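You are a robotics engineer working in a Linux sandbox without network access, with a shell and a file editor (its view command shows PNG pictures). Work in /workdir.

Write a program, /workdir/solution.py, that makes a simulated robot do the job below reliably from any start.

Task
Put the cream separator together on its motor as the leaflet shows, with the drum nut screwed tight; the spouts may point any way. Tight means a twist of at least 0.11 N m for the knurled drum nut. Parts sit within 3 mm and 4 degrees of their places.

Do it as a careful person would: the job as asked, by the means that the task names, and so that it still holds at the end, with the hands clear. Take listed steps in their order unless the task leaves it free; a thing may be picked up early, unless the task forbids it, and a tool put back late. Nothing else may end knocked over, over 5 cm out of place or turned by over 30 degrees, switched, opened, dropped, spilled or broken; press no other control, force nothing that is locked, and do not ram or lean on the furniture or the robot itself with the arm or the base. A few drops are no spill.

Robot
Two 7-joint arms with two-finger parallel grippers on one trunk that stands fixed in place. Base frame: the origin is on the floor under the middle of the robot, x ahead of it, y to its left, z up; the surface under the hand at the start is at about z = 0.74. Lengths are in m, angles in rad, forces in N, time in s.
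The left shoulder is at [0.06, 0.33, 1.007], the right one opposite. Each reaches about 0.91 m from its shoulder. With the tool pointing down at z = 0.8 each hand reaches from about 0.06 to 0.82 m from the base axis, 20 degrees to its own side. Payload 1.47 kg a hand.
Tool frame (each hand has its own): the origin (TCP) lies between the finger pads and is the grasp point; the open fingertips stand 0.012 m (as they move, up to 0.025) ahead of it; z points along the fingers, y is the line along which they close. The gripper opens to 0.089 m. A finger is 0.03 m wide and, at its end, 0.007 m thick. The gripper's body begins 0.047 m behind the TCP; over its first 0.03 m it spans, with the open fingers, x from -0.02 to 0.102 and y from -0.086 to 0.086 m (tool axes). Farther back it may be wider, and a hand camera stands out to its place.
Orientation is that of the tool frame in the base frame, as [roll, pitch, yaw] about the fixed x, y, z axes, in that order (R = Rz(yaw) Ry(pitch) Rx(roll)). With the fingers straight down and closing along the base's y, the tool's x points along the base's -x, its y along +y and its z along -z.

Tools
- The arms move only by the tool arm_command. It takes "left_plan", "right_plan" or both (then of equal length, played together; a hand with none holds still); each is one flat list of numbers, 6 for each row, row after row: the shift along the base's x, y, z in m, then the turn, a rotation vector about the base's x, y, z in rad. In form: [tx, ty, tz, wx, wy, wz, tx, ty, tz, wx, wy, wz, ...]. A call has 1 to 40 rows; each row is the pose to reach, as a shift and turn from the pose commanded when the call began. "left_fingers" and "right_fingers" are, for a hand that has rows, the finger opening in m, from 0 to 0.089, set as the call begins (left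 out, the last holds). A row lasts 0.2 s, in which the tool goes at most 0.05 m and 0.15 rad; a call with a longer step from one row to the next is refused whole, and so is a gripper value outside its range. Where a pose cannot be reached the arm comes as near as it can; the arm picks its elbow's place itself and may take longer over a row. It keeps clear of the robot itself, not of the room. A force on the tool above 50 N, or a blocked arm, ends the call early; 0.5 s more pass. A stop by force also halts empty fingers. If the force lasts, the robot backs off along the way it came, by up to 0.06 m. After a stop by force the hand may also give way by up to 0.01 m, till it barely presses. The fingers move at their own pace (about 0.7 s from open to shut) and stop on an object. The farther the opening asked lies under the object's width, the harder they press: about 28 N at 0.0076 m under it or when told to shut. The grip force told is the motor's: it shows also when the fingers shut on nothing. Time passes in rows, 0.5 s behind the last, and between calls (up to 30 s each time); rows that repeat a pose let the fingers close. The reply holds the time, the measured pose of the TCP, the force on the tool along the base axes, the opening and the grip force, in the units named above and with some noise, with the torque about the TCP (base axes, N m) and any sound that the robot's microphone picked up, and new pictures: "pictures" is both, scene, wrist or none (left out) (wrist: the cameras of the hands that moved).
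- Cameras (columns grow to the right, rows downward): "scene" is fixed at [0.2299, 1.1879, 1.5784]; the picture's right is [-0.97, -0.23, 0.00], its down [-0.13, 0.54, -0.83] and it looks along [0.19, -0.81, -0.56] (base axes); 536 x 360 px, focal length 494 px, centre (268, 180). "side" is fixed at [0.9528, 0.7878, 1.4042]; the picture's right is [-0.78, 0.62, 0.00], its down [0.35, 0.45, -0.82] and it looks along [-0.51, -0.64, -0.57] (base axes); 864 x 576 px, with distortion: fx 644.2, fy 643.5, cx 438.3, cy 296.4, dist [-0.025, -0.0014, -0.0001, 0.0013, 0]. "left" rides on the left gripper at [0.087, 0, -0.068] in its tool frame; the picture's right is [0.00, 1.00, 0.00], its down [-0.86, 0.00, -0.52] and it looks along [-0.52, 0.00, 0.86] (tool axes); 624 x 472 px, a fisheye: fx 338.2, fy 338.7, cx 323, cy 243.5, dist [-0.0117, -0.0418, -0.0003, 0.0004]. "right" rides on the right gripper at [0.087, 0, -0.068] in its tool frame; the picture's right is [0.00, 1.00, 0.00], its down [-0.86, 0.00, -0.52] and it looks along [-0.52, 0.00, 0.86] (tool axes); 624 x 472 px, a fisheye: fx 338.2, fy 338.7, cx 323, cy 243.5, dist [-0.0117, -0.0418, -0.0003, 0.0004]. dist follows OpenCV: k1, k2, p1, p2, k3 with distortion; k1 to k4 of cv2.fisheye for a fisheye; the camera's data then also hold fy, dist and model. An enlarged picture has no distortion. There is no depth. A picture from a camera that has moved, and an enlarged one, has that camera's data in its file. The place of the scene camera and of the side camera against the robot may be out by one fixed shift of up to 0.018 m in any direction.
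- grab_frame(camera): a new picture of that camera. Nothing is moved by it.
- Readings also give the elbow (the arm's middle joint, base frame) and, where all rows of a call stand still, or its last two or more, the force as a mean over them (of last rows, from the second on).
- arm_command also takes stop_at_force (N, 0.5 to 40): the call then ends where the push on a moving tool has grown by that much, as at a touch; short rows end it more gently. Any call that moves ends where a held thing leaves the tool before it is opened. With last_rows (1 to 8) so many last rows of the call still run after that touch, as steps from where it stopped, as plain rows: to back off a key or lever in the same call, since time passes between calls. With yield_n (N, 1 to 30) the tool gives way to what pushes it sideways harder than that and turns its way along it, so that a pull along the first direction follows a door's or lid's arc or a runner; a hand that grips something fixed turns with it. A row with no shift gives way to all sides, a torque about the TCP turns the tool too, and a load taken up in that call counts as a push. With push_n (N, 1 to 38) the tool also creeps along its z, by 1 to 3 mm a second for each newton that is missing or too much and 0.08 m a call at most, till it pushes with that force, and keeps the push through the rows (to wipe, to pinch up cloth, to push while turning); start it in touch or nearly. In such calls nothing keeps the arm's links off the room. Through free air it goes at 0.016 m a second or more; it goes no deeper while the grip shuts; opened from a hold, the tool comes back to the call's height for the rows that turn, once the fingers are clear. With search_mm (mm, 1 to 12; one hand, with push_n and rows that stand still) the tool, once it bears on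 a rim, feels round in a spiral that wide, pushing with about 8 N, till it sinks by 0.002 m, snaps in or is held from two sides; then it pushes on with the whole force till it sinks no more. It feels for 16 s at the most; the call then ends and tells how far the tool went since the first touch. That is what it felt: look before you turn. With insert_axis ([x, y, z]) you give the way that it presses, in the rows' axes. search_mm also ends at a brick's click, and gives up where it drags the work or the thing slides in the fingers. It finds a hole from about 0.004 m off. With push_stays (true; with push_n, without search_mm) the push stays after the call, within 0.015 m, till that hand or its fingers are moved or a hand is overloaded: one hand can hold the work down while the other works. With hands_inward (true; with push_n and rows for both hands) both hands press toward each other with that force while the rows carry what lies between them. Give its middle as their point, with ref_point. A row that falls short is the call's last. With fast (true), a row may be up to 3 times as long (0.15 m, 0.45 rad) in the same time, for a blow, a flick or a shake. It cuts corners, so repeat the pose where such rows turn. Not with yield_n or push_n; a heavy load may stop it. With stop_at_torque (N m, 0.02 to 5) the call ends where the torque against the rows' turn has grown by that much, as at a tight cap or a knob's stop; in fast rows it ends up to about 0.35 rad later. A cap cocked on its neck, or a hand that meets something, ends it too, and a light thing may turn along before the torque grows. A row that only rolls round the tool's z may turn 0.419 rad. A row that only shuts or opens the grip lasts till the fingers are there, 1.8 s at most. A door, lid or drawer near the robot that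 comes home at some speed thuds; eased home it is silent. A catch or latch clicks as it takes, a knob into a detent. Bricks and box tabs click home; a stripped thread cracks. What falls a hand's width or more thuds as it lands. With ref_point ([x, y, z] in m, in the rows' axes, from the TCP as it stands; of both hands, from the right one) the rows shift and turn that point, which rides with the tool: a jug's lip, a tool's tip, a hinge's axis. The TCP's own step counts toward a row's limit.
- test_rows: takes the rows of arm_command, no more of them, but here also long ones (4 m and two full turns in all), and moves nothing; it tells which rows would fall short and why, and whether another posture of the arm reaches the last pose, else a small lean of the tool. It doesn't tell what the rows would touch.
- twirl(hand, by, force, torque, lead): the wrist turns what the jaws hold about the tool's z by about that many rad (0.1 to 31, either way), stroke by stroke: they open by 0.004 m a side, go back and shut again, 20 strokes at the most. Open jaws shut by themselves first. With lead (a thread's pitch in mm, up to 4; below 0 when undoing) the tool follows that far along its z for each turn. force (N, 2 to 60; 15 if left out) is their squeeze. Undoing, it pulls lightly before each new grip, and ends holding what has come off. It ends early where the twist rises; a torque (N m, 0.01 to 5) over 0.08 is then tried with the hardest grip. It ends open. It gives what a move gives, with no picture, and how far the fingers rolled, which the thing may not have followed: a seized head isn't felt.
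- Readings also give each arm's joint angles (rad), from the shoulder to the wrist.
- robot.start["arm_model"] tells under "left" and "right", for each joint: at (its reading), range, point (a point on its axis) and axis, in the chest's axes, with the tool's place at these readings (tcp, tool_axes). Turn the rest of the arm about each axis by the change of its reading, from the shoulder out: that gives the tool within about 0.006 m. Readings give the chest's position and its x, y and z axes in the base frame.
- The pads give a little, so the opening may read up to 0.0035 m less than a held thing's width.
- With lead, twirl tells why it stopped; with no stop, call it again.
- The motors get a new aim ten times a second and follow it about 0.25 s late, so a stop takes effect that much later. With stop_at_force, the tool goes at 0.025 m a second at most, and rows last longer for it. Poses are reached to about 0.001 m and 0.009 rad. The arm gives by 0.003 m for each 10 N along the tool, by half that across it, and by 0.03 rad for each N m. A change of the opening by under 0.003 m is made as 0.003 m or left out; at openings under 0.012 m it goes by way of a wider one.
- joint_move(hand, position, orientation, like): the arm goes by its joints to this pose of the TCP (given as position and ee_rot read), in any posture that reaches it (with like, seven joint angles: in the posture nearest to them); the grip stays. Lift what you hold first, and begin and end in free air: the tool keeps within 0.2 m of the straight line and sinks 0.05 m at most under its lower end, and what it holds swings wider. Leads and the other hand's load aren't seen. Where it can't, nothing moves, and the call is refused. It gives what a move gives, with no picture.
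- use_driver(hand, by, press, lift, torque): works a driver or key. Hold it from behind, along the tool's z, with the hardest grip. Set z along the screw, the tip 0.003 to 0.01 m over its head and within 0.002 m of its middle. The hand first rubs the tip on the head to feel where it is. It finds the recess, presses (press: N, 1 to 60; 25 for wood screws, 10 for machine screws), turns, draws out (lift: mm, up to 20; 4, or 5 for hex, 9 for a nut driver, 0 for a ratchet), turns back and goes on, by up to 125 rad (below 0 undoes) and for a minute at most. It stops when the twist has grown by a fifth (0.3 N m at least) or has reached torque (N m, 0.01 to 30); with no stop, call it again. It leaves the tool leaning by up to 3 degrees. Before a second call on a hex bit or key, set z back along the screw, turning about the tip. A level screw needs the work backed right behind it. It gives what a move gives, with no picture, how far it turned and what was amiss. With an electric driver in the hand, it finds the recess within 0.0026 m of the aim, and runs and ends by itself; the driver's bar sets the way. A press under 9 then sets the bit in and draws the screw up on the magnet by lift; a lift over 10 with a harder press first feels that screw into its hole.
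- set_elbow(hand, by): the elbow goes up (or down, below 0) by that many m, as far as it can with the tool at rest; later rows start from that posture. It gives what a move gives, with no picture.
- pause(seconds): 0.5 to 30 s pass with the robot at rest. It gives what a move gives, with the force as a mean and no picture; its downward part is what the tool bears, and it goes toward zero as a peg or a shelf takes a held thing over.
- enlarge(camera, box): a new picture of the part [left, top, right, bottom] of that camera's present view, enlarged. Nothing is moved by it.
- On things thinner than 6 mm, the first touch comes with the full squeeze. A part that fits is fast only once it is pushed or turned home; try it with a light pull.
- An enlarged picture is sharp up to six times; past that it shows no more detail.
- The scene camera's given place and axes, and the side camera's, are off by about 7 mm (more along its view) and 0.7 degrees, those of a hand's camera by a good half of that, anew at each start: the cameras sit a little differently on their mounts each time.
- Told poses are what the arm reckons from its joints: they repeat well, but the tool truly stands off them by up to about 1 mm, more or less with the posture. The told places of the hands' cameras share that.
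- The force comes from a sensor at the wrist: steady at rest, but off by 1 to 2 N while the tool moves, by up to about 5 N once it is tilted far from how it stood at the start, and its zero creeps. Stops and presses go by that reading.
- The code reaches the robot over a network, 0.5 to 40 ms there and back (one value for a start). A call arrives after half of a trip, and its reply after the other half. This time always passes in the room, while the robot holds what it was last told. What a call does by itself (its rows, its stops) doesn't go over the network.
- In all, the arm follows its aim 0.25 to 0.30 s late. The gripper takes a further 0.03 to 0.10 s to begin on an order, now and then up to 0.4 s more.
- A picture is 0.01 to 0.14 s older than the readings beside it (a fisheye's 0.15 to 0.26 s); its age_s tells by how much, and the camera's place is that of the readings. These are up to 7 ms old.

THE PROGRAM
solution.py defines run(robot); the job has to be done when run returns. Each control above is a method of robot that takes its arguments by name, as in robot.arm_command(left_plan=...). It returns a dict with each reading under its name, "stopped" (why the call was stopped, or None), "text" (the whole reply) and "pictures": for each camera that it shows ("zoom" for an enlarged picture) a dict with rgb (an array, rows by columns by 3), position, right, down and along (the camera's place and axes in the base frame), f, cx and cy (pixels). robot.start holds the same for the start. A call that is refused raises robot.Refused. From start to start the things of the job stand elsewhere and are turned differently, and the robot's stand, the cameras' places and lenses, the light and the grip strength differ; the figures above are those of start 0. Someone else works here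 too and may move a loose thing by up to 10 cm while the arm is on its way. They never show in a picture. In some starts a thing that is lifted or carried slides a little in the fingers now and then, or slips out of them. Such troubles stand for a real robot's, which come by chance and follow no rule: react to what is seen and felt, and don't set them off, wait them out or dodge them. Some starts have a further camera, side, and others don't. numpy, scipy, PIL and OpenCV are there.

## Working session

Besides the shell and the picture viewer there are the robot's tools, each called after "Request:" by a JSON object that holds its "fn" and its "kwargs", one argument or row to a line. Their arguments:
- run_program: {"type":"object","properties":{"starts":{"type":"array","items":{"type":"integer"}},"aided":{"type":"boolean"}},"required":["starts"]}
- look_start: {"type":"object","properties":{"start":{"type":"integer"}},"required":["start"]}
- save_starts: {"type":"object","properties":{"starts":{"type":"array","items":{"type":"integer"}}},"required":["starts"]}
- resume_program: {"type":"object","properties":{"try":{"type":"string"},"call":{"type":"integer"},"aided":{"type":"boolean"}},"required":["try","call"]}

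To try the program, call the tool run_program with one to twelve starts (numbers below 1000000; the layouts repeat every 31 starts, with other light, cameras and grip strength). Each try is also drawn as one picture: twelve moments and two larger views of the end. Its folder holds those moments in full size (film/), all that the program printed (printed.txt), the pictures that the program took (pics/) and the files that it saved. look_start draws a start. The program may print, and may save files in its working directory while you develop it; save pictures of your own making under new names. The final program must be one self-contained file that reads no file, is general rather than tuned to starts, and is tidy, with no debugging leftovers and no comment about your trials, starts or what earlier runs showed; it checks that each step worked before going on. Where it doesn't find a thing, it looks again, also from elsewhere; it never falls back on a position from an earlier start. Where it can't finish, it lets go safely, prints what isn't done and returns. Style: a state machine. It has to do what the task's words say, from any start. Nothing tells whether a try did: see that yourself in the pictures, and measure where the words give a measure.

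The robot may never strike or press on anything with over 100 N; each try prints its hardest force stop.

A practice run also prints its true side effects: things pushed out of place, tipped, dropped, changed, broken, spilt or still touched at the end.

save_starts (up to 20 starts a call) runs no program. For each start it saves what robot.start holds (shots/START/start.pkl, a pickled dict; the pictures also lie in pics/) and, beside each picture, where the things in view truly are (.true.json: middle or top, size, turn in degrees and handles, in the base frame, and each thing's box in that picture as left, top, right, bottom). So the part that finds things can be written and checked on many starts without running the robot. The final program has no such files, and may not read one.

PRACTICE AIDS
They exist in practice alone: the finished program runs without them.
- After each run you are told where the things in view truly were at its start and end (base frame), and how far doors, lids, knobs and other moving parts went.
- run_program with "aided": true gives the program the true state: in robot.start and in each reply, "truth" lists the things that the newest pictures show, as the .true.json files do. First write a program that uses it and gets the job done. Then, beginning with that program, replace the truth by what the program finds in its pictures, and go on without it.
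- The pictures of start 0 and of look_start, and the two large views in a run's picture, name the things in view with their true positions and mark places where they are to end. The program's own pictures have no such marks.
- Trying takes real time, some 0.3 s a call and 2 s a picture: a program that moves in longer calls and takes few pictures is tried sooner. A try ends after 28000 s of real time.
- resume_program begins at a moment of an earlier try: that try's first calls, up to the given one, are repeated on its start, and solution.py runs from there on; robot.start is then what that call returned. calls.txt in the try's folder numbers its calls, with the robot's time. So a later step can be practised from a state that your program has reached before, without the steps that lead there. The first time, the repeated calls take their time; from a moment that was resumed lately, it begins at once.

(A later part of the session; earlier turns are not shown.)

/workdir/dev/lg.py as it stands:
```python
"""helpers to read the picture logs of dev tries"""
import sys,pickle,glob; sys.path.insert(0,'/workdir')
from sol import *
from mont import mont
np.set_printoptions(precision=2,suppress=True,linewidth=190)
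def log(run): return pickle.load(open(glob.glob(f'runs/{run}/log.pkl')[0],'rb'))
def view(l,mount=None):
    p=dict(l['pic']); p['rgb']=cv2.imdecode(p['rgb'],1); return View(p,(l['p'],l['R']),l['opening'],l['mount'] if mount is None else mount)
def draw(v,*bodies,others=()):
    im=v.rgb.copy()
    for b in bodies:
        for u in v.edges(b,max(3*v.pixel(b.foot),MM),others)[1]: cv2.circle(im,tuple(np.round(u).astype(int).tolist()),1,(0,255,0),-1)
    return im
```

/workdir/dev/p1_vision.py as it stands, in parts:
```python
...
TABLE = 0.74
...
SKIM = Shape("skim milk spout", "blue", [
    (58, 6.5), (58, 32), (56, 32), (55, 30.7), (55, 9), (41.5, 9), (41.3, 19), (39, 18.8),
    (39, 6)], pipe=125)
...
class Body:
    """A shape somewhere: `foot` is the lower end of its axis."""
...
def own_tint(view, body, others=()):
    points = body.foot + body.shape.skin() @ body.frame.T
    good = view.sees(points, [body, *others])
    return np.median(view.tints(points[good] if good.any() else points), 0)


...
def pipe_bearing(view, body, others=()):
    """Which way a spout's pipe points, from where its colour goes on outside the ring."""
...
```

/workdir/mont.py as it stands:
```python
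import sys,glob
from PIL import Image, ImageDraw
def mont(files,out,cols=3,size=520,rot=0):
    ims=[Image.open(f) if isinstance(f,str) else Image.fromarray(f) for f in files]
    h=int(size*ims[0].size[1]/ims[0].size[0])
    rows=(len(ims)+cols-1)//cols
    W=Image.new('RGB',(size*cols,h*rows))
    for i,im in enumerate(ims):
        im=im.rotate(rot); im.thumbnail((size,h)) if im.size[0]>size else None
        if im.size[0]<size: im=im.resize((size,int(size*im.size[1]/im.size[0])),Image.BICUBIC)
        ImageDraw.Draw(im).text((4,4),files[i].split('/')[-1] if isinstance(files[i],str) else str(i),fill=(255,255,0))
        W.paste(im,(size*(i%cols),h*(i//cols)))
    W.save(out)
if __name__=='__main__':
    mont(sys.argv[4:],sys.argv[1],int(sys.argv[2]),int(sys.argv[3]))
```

```bash
cd /workdir && grep -v "^     [0-9]\|sides" runs/014_start37/printed.txt | sed -n '20,$p' | cut -c1-175
```

```text
   plan left lean 0 side 0 phi -0.3 -0.5
     locate sc 0.87 [-0.79 -0.78 -0.21] tilt 0.0
   found drum base [421.4 230.3 739.8] tilt 0.0 sc 0.00 true [420. 229.] foot 740 tilt 0 yaw -71.0
     locate sc 0.84 [-0.03  0.21  0.01] tilt 0.1
== seat drum base call 60 t 101 cpu 28
   held drum base [587.   27.7 851.9] tilt 0.1 sc 0.83 slid(tool) [-0.4  -0.98 -0.04] open 17.7 true [585.  26.] foot 852 tilt 0 yaw -86.0
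   let go at drum base [587.   26.9 803.9] tilt 0.1 sc 0.00 seat 804
   seen drum base [586.7  26.7 803.8] tilt 0.1 sc 0.86 err [-0.25 -0.62 -0.44] true [585.  25.] foot 804 tilt 0 yaw -86.0
== approach drum cone call 69 t 114 cpu 29
   plan left lean 0 side 0 phi -2.8 -0.5
     locate sc 0.91 [1.88 1.76 0.29] tilt 0.4
   found drum cone [445.5  -5.1 740.3] tilt 0.0 sc 0.00 true [444.  -7.] foot 740 tilt 0 yaw 62.0
     locate sc 0.87 [-0.26 -0.1   0.3 ] tilt 0.5
== seat drum cone call 85 t 135 cpu 29
   held drum cone [588.7  27.8 900.5] tilt 0.5 sc 0.87 slid(tool) [ 1.56 -1.43 -0.45] open 25.6 true [586.  26.] foot 900 tilt 0 yaw -167.0
   let go at drum cone [587.4  26.5 814.4] tilt 0.1 sc 0.00 seat 814
   seen drum cone [587.5  26.8 814.1] tilt 0.4 sc 0.88 err [ 0.55 -0.47  0.1 ] true [585.  25.] foot 814 tilt 0 yaw -167.0
== approach drum cone call 94 t 150 cpu 30
   plan left lean 0 side 0 phi 0.3 -0.5
     locate sc 0.86 [-0.72 -0.46  0.35] tilt 0.3
   found drum cone [598.4 324.1 740.3] tilt 0.0 sc 0.00 true [597. 322.] foot 740 tilt 0 yaw -45.0
     locate sc 0.86 [0.51 0.17 0.01] tilt 0.3
== seat drum cone call 110 t 167 cpu 31
   held drum cone [588.   28.6 900.6] tilt 0.5 sc 0.87 slid(tool) [-0.54 -1.61 -0.14] open 25.6 true [586.  27.] foot 900 tilt 0 yaw -92.0
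   let go at drum cone [587.4  27.3 824.6] tilt 0.3 sc 0.00 seat 824
   seen drum cone [587.6  27.1 824.6] tilt 0.4 sc 0.81 err [ 0.72 -0.23  0.62] true [585.  25.] foot 814 tilt 0 yaw -167.0
== approach drum cone call 119 t 183 cpu 31
   plan left lean 0 side 0 phi 0.0 -0.5
     locate sc 0.89 [-0.37 -0.58  0.43] tilt 0.3
   found drum cone [506.1 339.6 740.4] tilt 0.0 sc 0.00 true [505. 338.] foot 740 tilt 0 yaw 95.0
     locate sc 0.90 [ 0.31  0.04 -0.11] tilt 0.4
== seat drum cone call 134 t 201 cpu 32
   held drum cone [587.7  28.7 900.8] tilt 0.4 sc 0.87 slid(tool) [-0.72 -2.18 -0.46] open 26.0 true [585.  27.] foot 900 tilt 0 yaw 64.0
   let go at drum cone [587.3  27.2 834.8] tilt 0.1 sc 0.00 seat 834
   seen drum cone [587.3  27.4 834.6] tilt 0.3 sc 0.80 err [0.4  0.06 0.57] true [586.  25.] foot 824 tilt 0 yaw -92.0
== approach drum hood call 143 t 216 cpu 33
   plan left lean 0 side 0 phi -0.3 -0.5
     locate sc 0.83 [-0.7  -0.47 -0.38] tilt 0.1
   found drum hood [599.3 171.3 739.6] tilt 0.0 sc 0.00 true [598. 169.] foot 740 tilt 0 yaw -87.0
     locate sc 0.84 [0.15 0.05 0.34] tilt 0.1
== seat drum hood call 159 t 233 cpu 33
   held drum hood [587.6  27.9 900.5] tilt 0.2 sc 0.85 slid(tool) [-0.71 -0.96 -0.45] open 29.6 true [586.  26.] foot 900 tilt 0 yaw -100.0
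   let go at drum hood [587.   26.9 811.9] tilt 0.2 sc 0.00 seat 812
   seen drum hood [587.3  27.  811.5] tilt 0.1 sc 0.83 err [ 0.4  -0.31 -0.54] true [586.  25.] foot 812 tilt 0 yaw -101.0
== approach drum nut call 168 t 248 cpu 34
   plan right lean 0 side 0 phi 2.3 0.6
     locate sc 0.85 [-3.59 -2.99 -0.07] tilt 0.0
   found drum nut [461.8 119.5 739.9] tilt 0.0 sc 0.00 true [463. 120.] foot 740 tilt 0 yaw -112.0
     locate sc 0.81 [-0.12  0.33  0.43] tilt 0.1
== seat drum nut call 182 t 268 cpu 35
   held drum nut [583.   25.1 899.1] tilt 0.3 sc 0.77 slid(tool) [-0.53 -1.02  0.4 ] open 31.2 true [584.  25.] foot 899 tilt 0 yaw 147.0
   let go at drum nut [584.6  24.8 878.8] tilt 0.2 sc 0.00 seat 879
== tighten drum nut call 189 t 275 cpu 35
   [209 twirl ['fingers rolled: 12.008', 'strokes: 5']]
   [211 twirl ['fingers rolled: 12.008', 'strokes: 5']]
   [213 twirl stopped: the twist at the wrist rose to the torque asked for]
   [213 twirl ['fingers rolled: 7.365', 'strokes: 5']]
   seen drum nut [587.6  27.3 868.8] tilt 0.0 sc 0.79 err [ 0.64 -0.01 -0.21] true [586.  25.] foot 869 tilt 0 yaw 142.0
== approach skim milk spout call 217 t 445 cpu 36
   plan left lean 0 side 1 phi -0.9 -0.8
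     locate sc 0.86 [-1.43 -1.51 -0.3 ] tilt 0.1
   found skim milk spout [771.5 335.5 739.7] tilt 0.0 sc 0.00 pipe 171 true [770.2 332.6] foot 740 tilt 0 yaw 115.0
     locate sc 0.88 [-0.05  0.25  0.16] tilt 0.1
== seat skim milk spout call 232 t 464 cpu 36
   held skim milk spout [587.6  27.1 911.6] tilt 0.2 sc 0.90 pipe 175 slid(tool) [1.14 0.18 0.21] open 5.1 true [585.7  25.4] foot 911 tilt 0 yaw 118.0
   let go at skim milk spout [587.1  27.  826.3] tilt 0.1 sc 0.00 pipe 175 seat 826
   seen skim milk spout [587.   26.8 825.8] tilt 0.1 sc 0.84 err [ 0.04 -0.53 -0.22] true [584.7  24.4] foot 826 tilt 0 yaw 118.0
== approach cream spout call 241 t 476 cpu 37
   plan right lean 0 side -1 phi 1.0 0.3
     locate sc 0.85 [-0.33 -1.04 -0.08] tilt 0.1
   found cream spout [ 482.9 -151.6  739.9] tilt 0.0 sc 0.00 pipe -72 true [ 483.8 -150.6] foot 740 tilt 0 yaw -73.0
     locate sc 0.88 [-0.02  0.67  0.15] tilt 0.0
== seat cream spout call 256 t 496 cpu 38
   held cream spout [584.9  26.1 911.7] tilt 0.2 sc 0.84 pipe -113 slid(tool) [ 0.89 -1.15  0.59] open 5.1 true [585.6  26.6] foot 911 tilt 0 yaw -113.0
   [262 arm_command ['the right tool went since the first touch: [0.0016, -0.0015, -0.0003]']]
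   let go at cream spout [586.3  23.8 854.9] tilt 0.4 sc 0.00 pipe -112 seat 852
   seen cream spout [586.2  23.  852.1] tilt 0.0 sc 0.79 err [ 1.98 -1.86  0.07] true [586.8  23.9] foot 852 tilt 0 yaw -111.0
the cream spout sits off the axis
== centre cream spout call 266 t 525 cpu 39
     locate sc 0.81 [ 0.   0.3 -0.1] tilt 0.1
   let go at cream spout [584.3  25.  852.6] tilt 0.0 sc 0.00 pipe -112 seat 852
   seen cream spout [584.   25.4 852.1] tilt 0.1 sc 0.80 err [-0.15  0.51  0.07] true [584.8  25.9] foot 852 tilt 0 yaw -111.0
== approach float chamber call 277 t 536 cpu 39
   plan right lean 0 side 0 phi -0.3 0.6
     locate sc 0.80 [-0.06 -0.07 -0.09] tilt 0.2
   found float chamber [ 506.4 -445.8  740. ] tilt 0.0 sc 0.00 true [ 507. -446.] foot 740 tilt 0 yaw 53.0
     locate sc 0.79 [0.24 0.   0.07] tilt 0.2
== seat float chamber call 291 t 555 cpu 40
   held float chamber [584.   25.8 904.1] tilt 0.3 sc 0.77 slid(tool) [ 0.07 -0.17  0.39] open 73.5 true [585.  26.] foot 904 tilt 0 yaw 101.0
   let go at float chamber [584.2  25.2 878. ] tilt 0.2 sc 0.00 seat 878
   seen float chamber [584.1  24.6 878. ] tilt 0.2 sc 0.73 err [-0.03 -0.23 -0.01] true [585.  25.] foot 878 tilt 0 yaw 101.0
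== approach float call 300 t 563 cpu 41
   plan left lean 0 side 0 phi 0.3 -0.5
     locate sc 0.76 [-1.26 -1.65 -0.1 ] tilt 0.1
   found float [704.5 140.1 739.9] tilt 0.0 sc 0.00 true [703. 138.] foot 740 tilt 0 yaw -167.0
     locate sc 0.77 [0.05 0.22 0.24] tilt 0.1
== seat float call 315 t 586 cpu 41
   held float [587.1  27.8 931.6] tilt 0.1 sc 0.73 slid(tool) [-0.76 -0.54  0.2 ] open 56.8 true [585.  26.] foot 932 tilt 0 yaw 145.0
   let go at float [587.   27.6 908.7] tilt 0.2 sc 0.00 seat 888
   seen float [587.9  27.6 888. ] tilt 0.1 sc 0.90 err [ 0.99  0.34 -0.04] true [586.  26.] foot 888 tilt 0 yaw 143.0
== approach milk hopper call 324 t 593 cpu 42
   plan right lean 0 side 0 phi -0.0 0.6
     locate sc 0.88 [-0.48  0.09 -0.15] tilt 0.1
   found milk hopper [ 740.5 -354.3  739.8] tilt 0.0 sc 0.00 true [ 741. -354.] foot 740 tilt 0 yaw 95.0
     locate sc 0.88 [ 0.13 -0.02  0.11] tilt 0.1
   [336 arm_command stopped: stopped in row 5 (right hand): the held thing left the tool; the commanded pose is now the measured one]
grip: stopped in row 5 (right hand): the held thing left the tool; the commanded pose is now the measured one
== recover milk hopper call 336 t 609 cpu 42
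== survey milk hopper call 338 t 611 cpu 42
   milk hopper [ 741.5 -354.9  740. ] tilt 0.0 sc 0.87 true [ 741. -354.] foot 740 tilt 0 yaw 96.0
   hopper plug [689.9 -54.1 740. ] tilt 0.0 sc 0.81 true [690. -55.] foot 740 tilt 0 yaw 130.0
   round block [ 685.2 -128.9  740. ] tilt 0.0 sc 0.87 true [ 685. -130.] foot 740 tilt 0 yaw -90.0
== approach milk hopper call 350 t 622 cpu 48
   plan right lean 0 side 0 phi -0.6 0.6
     locate sc 0.90 [-0.92  0.79 -0.05] tilt 0.0
   found milk hopper [ 740.6 -354.1  739.9] tilt 0.0 sc 0.00 true [ 741. -354.] foot 740 tilt 0 yaw 96.0
     locate sc 0.87 [ 0.33 -0.23 -0.01] tilt 0.0
== seat milk hopper call 365 t 647 cpu 48
   held milk hopper [584.4  25.2 932. ] tilt 0.1 sc 0.88 slid(tool) [0.5  0.35 0.16] open 22.0 true [585.  25.] foot 932 tilt 0 yaw 166.0
   let go at milk hopper [584.3  25.1 906.1] tilt 0.1 sc 0.00 seat 906
   seen milk hopper [583.8  24.9 905.8] tilt 0.1 sc 0.88 err [-0.37  0.06 -0.21] true [585.  25.] foot 906 tilt 0 yaw 167.0
== approach hopper plug call 374 t 657 cpu 49
   plan right lean -0.3 side 0 phi -1.4 2.7
     locate sc 0.85 [-1.43  0.39 -1.22] tilt 0.2
   found hopper plug [688.6 -53.8 738.8] tilt 0.0 sc 0.00 true [690. -55.] foot 740 tilt 0 yaw 130.0
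     locate sc 0.84 [-0.01  0.02  1.11] tilt 0.1
carry: joint_move was refused: it found no way there; nothing moved
== recover hopper plug call 389 t 676 cpu 50
   let go at hopper plug [688.6 -54.3 740.3] tilt 0.2 sc 0.00 seat 917
== survey hopper plug call 394 t 687 cpu 50
   hopper plug [689.8 -54.9 740. ] tilt 0.0 sc 0.81 true [690. -55.] foot 740 tilt 0 yaw 129.0
   round block [ 684.9 -129.1  740. ] tilt 0.0 sc 0.86 true [ 685. -130.] foot 740 tilt 0 yaw -90.0
== approach hopper plug call 406 t 698 cpu 54
   plan right lean -0.3 side 0 phi -1.4 2.7
     locate sc 0.84 [-1.19  0.32 -0.64] tilt 0.6
   found hopper plug [689.  -54.8 739.4] tilt 0.0 sc 0.00 true [690. -55.] foot 740 tilt 0 yaw 129.0
     locate sc 0.84 [0.06 0.38 0.68] tilt 0.5
carry: joint_move was refused: it found no way there; nothing moved
== recover hopper plug call 419 t 716 cpu 56
   let go at hopper plug [689.4 -54.7 739.4] tilt 0.0 sc 0.00 seat 917
== survey hopper plug call 425 t 728 cpu 56
   hopper plug [691.3 -53.8 740. ] tilt 0.0 sc 0.81 true [691. -55.] foot 740 tilt 0 yaw 129.0
   round block [ 685.3 -129.3  740. ] tilt 0.0 sc 0.87 true [ 685. -130.] foot 740 tilt 0 yaw -90.0
== approach hopper plug call 437 t 738 cpu 59
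   plan right lean 0.52 side 0 phi 1.3 0.6
     locate sc 0.80 [-1.85 -1.53 -1.63] tilt 0.3
   found hopper plug [689.7 -55.2 738.4] tilt 0.0 sc 0.00 true [691. -55.] foot 740 tilt 0 yaw 129.0
     locate sc 0.86 [-0.15  0.04  1.46] tilt 0.5
== seat hopper plug call 452 t 762 cpu 61
   held hopper plug [583.2  25.2 985.2] tilt 0.3 sc 0.90 slid(tool) [ 0.16 -0.12 -1.47] open 22.0 true [584.  26.] foot 986 tilt 0 yaw 89.0
   [458 arm_command ['the right tool went since the first touch: [0.004, -0.0062, -0.0092]']]
   let go at hopper plug [588.7  20.2 922.3] tilt 1.5 sc 0.00 seat 917
== press hopper plug call 460 t 780 cpu 61
   seen hopper plug [588.4  22.2 922.9] tilt 3.1 sc 0.88 err [ 1.45 -5.15  0.63] true [589.  20.] foot 922 tilt 3 yaw 89.0
   seen hopper plug [587.4  22.5 916.3] tilt 0.2 sc 0.89 err [ 0.48 -4.76 -0.38] true [586.  20.] foot 916 tilt 0 yaw 89.0
the hopper plug sits off the axis
== centre hopper plug call 491 t 809 cpu 62
     locate sc 0.90 [0.08 0.11 0.15] tilt 0.2
   let go at hopper plug [586.6  27.  916.4] tilt 0.2 sc 0.00 seat 917
   seen hopper plug [586.9  27.6 916.2] tilt 0.2 sc 0.90 err [ 0.    0.31 -0.54] true [586.  25.] foot 916 tilt 0 yaw 89.0
== finish  call 502 t 820 cpu 63
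END t 824 cpu 63 mem 322
```

```bash
cd /workdir && python3 - <<'E'
import re,glob
for f in sorted(glob.glob('runs/01[234]*/printed.txt')):
    o=[]
    for l in open(f):
        m=re.search(r'held (.*?) \[.*tilt ([\d.]+) sc.*slid\(tool\) \[(.*?)\]',l)
        if m:
            v=[float(x) for x in m[3].split()]
            if abs(v[2])>1.8 or abs(v[0])>2.5 or float(m[2])>2: o.append('%s tilt %s %s'%(m[1],m[2],v))
        if l.startswith(('grip:','carry:','approach:','seat:')): o.append(l[:60].strip())
        if l.startswith('== recover'): o.append(l[11:].split(' call')[0])
    print(f[5:16],o[:8])
E
grep -v "^     [0-9]\|sides" runs/014_start42/printed.txt | sed -n '/approach milk hopper/,/seat milk/p' | cut -c1-175;  grep -v "^     [0-9]\|sides" runs/014_start39/printed.txt | sed -n '/approach skim/,/seat skim/p' | grep -i "skim\|stopped\|plan" | cut -c1-175; sed -n 384,392p runs/014_start37/calls.txt; grep -h "pipe" runs/01[234]*/printed.txt | grep "found" | awk '{for(i=1;i<=NF;i++) if($i=="pipe") p=$(i+1); print p-$NF}' | tr '\n' ' '
```

```text
012_start0/ ['grip: the fingers missed the drum cone', 'drum cone', 'hopper plug', 'approach: something is no longer where it was seen', 'hopper plug', 'approach: something is no longer where it was seen', 'hopper plug', 'approach: something is no longer where it was seen']
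013_start14 ['skim milk spout tilt 3.6 [0.25, -1.97, 2.22]', 'milk hopper tilt 0.3 [-2.07, -0.54, 5.64]']
013_start4/ ['approach: the milk hopper is not under the hand', 'milk hopper']
013_start7/ ['skim milk spout tilt 1.3 [1.65, -0.68, 7.5]', 'float chamber tilt 0.5 [0.05, 0.23, 4.55]', 'grip: stopped in row 5 (right hand): the held thing left the', 'milk hopper', 'carry: the left arm finds no clear way', 'hopper plug', 'carry: the left arm finds no clear way', 'hopper plug']
013_start9/ ['hopper plug tilt 4.4 [1.05, -0.33, -0.01]']
014_start32 ['hopper plug tilt 0.1 [-0.85, -0.22, 4.12]']
014_start33 ['skim milk spout tilt 1.0 [-1.57, -0.09, 8.02]', 'float tilt 0.2 [0.17, -0.01, 3.54]']
014_start34 ['drum cone tilt 0.3 [2.78, -0.05, -0.85]', 'drum cone tilt 0.3 [-0.04, -1.98, -2.07]']
014_start36 []
014_start37 ['grip: stopped in row 5 (right hand): the held thing left the', 'milk hopper', 'carry: joint_move was refused: it found no way there; nothin', 'hopper plug', 'carry: joint_move was refused: it found no way there; nothin', 'hopper plug']
014_start39 ['grip: stopped in row 5 (left hand): the held thing left the', 'skim milk spout', 'cream spout tilt 0.2 [-2.79, 2.04, 0.59]']
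014_start41 []
014_start42 ['carry: stopped (right hand): the held thing left the tool; t', 'milk hopper']
== approach milk hopper call 318 t 575 cpu 42
   plan right lean 0 side 0 phi -0.2 0.5
     locate sc 0.87 [-0.67  0.26 -0.25] tilt 0.1
   found milk hopper [ 660.4 -474.3  739.7] tilt 0.0 sc 0.00 true [ 661. -475.] foot 740 tilt 0 yaw 132.0
     locate sc 0.89 [-0.23 -0.1   0.18] tilt 0.2
   [331 joint_move stopped: stopped (right hand): the held thing left the tool; the commanded pose is now the measured one]
   [331 joint_move ['heard: thud']]
carry: stopped (right hand): the held thing left the tool; the commanded pose is now the measured one
== recover milk hopper call 331 t 590 cpu 43
== survey milk hopper call 332 t 591 cpu 43
   milk hopper [ 665.4 -474.9  740. ] tilt 0.0 sc 0.89 true [ 664. -475.] foot 740 tilt 0 yaw 128.0
   hopper plug [ 710.6 -164.7  740. ] tilt 0.0 sc 0.80 true [ 710. -166.] foot 740 tilt 0 yaw 127.0
   round block [ 685.7 -228.1  740. ] tilt 0.0 sc 0.90 true [ 685. -230.] foot 740 tilt 0 yaw -90.0
== approach milk hopper call 344 t 601 cpu 49
   plan right lean 0 side 0 phi -0.8 0.5
     locate sc 0.91 [-1.24  0.1  -0.13] tilt 0.2
   found milk hopper [ 664.1 -474.8  739.8] tilt 0.0 sc 0.00 true [ 664. -475.] foot 740 tilt 0 yaw 128.0
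     locate sc 0.88 [-0.4   0.13  0.12] tilt 0.2
== seat milk hopper call 359 t 624 cpu 49
== approach skim milk spout call 215 t 427 cpu 37
   plan left lean 0 side 1 phi -1.1 1.1
   found skim milk spout [795.5 388.7 740. ] tilt 0.0 sc 0.00 pipe 156 true [796.8 388.9] foot 740 tilt 0 yaw 157.0
   [227 arm_command stopped: stopped in row 5 (left hand): the held thing left the tool; the commanded pose is now the measured one]
grip: stopped in row 5 (left hand): the held thing left the tool; the commanded pose is now the measured one
== recover skim milk spout call 227 t 444 cpu 38
== survey skim milk spout call 229 t 446 cpu 38
   skim milk spout [796.3 386.5 740. ] tilt 0.0 sc 0.84 pipe 159 true [796.8 386.9] foot 740 tilt 0 yaw 157.0
== approach skim milk spout call 241 t 458 cpu 50
   plan left lean 0.15 side -1 phi 0.4 -1.3
   found skim milk spout [795.3 386.3 740. ] tilt 0.0 sc 0.00 pipe 159 true [796.8 386.9] foot 740 tilt 0 yaw 157.0
== seat skim milk spout call 255 t 488 cpu 51
384 669.8 s pause
385 669.8 s enlarge
386 671.2 s arm_command
387 672.4 s arm_command
388 673.9 s joint_move
389 676.0 s joint_move
390 678.1 s joint_move
391 680.2 s arm_command
392 683.9 s arm_command
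-1 0 -1 0 306 0 0 1 -1 3 -1 -1 -4 -2 -360 2 1 1 56 1 -1 2 2 -1 -2 1 1 
```

```bash
cd /workdir && export OMP_NUM_THREADS=1 && cat > dev/t_dbg.py <<'E'
from lg import *
L=log('014_start37'); V=[view(l) for l in L if l['state'][0]=='survey'][:4]+[view(l) for l in L if l['state']==('approach','skim milk spout')][:1]
b=Body(SKIM,[0.7715,0.3355,TABLE])
for v in V: p=pipe_bearing(v,b); print(np.degrees(p[0]),p[1],own_tint(v,b))
mont([v.rgb for v in V]+[view([l for l in L if l['state'][0]=='grip'][6]).rgb[:472]],'pics/o.png',3,520)
E
python3 dev/t_dbg.py
```

```text
177.0 0.86186283826828 [ 0.41 -0.09  4.83]
114.0 0.6958906054496765 [-0.2   0.25  4.48]
0.0 0.0 [-0.    0.    1.45]
237.00000000000003 0.04623562842607498 [-0.23  0.28  4.26]
114.0 0.6392620205879211 [-0.33  0.32  4.5 ]
```

View /workdir/pics/o.png

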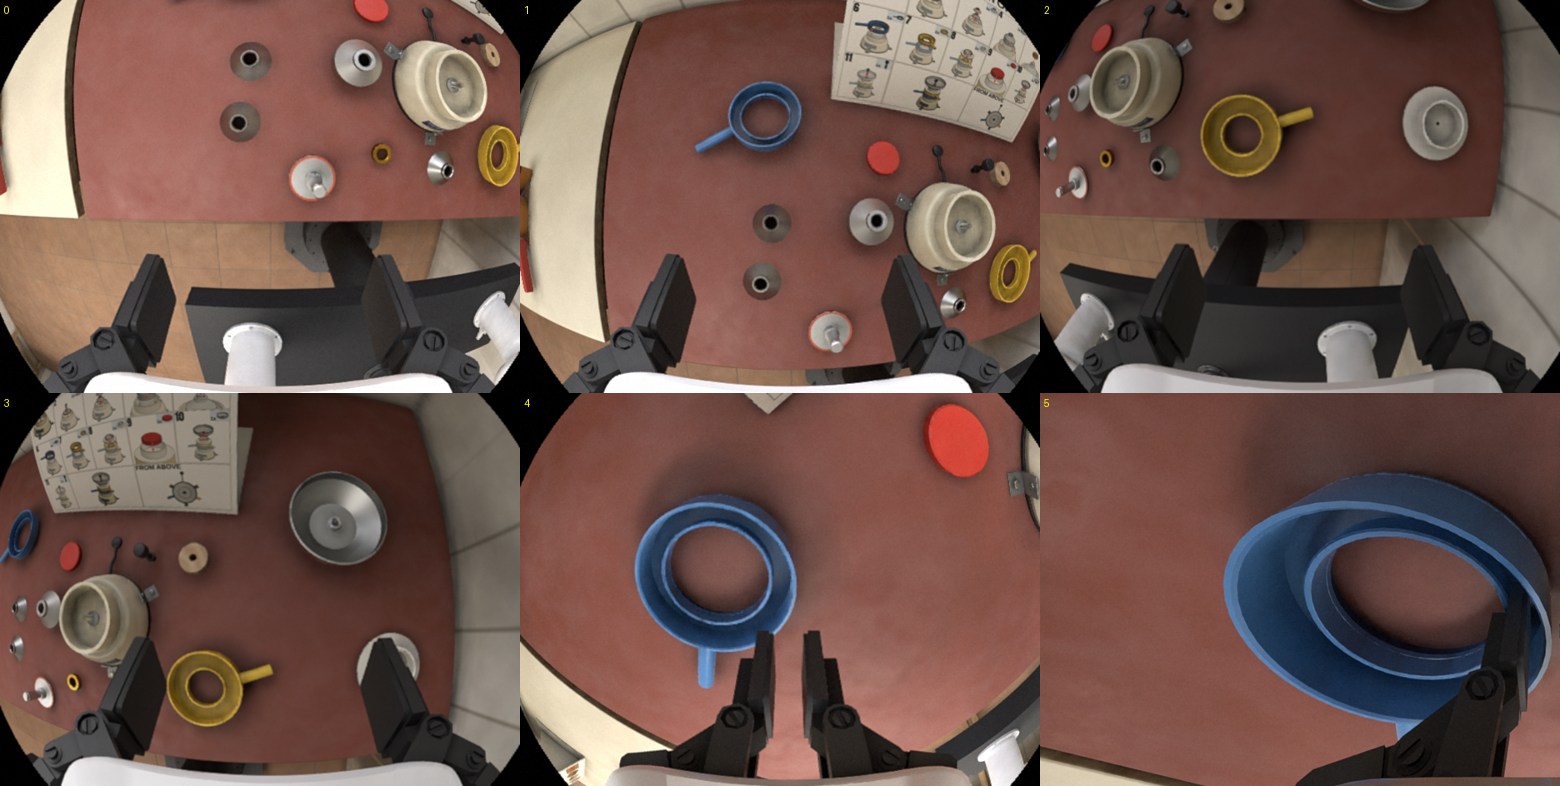

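```bash
cd /workdir && wc -l dev/p*.py dev/dbg.py && cat build.sh
```

```text
  555 dev/p1_vision.py
  229 dev/p2_arm.py
  352 dev/p3_bench.py
  425 dev/p4_job.py
   63 dev/dbg.py
 1624 total
#!/bin/sh
cd /workdir; cat dev/p1_vision.py dev/p2_arm.py dev/p3_bench.py dev/p4_job.py > dev/sol.py
if [ "$1" = final ]; then cp dev/sol.py solution.py; else cat dev/sol.py dev/dbg.py > solution.py; fi
python3 -c "import solution"
```

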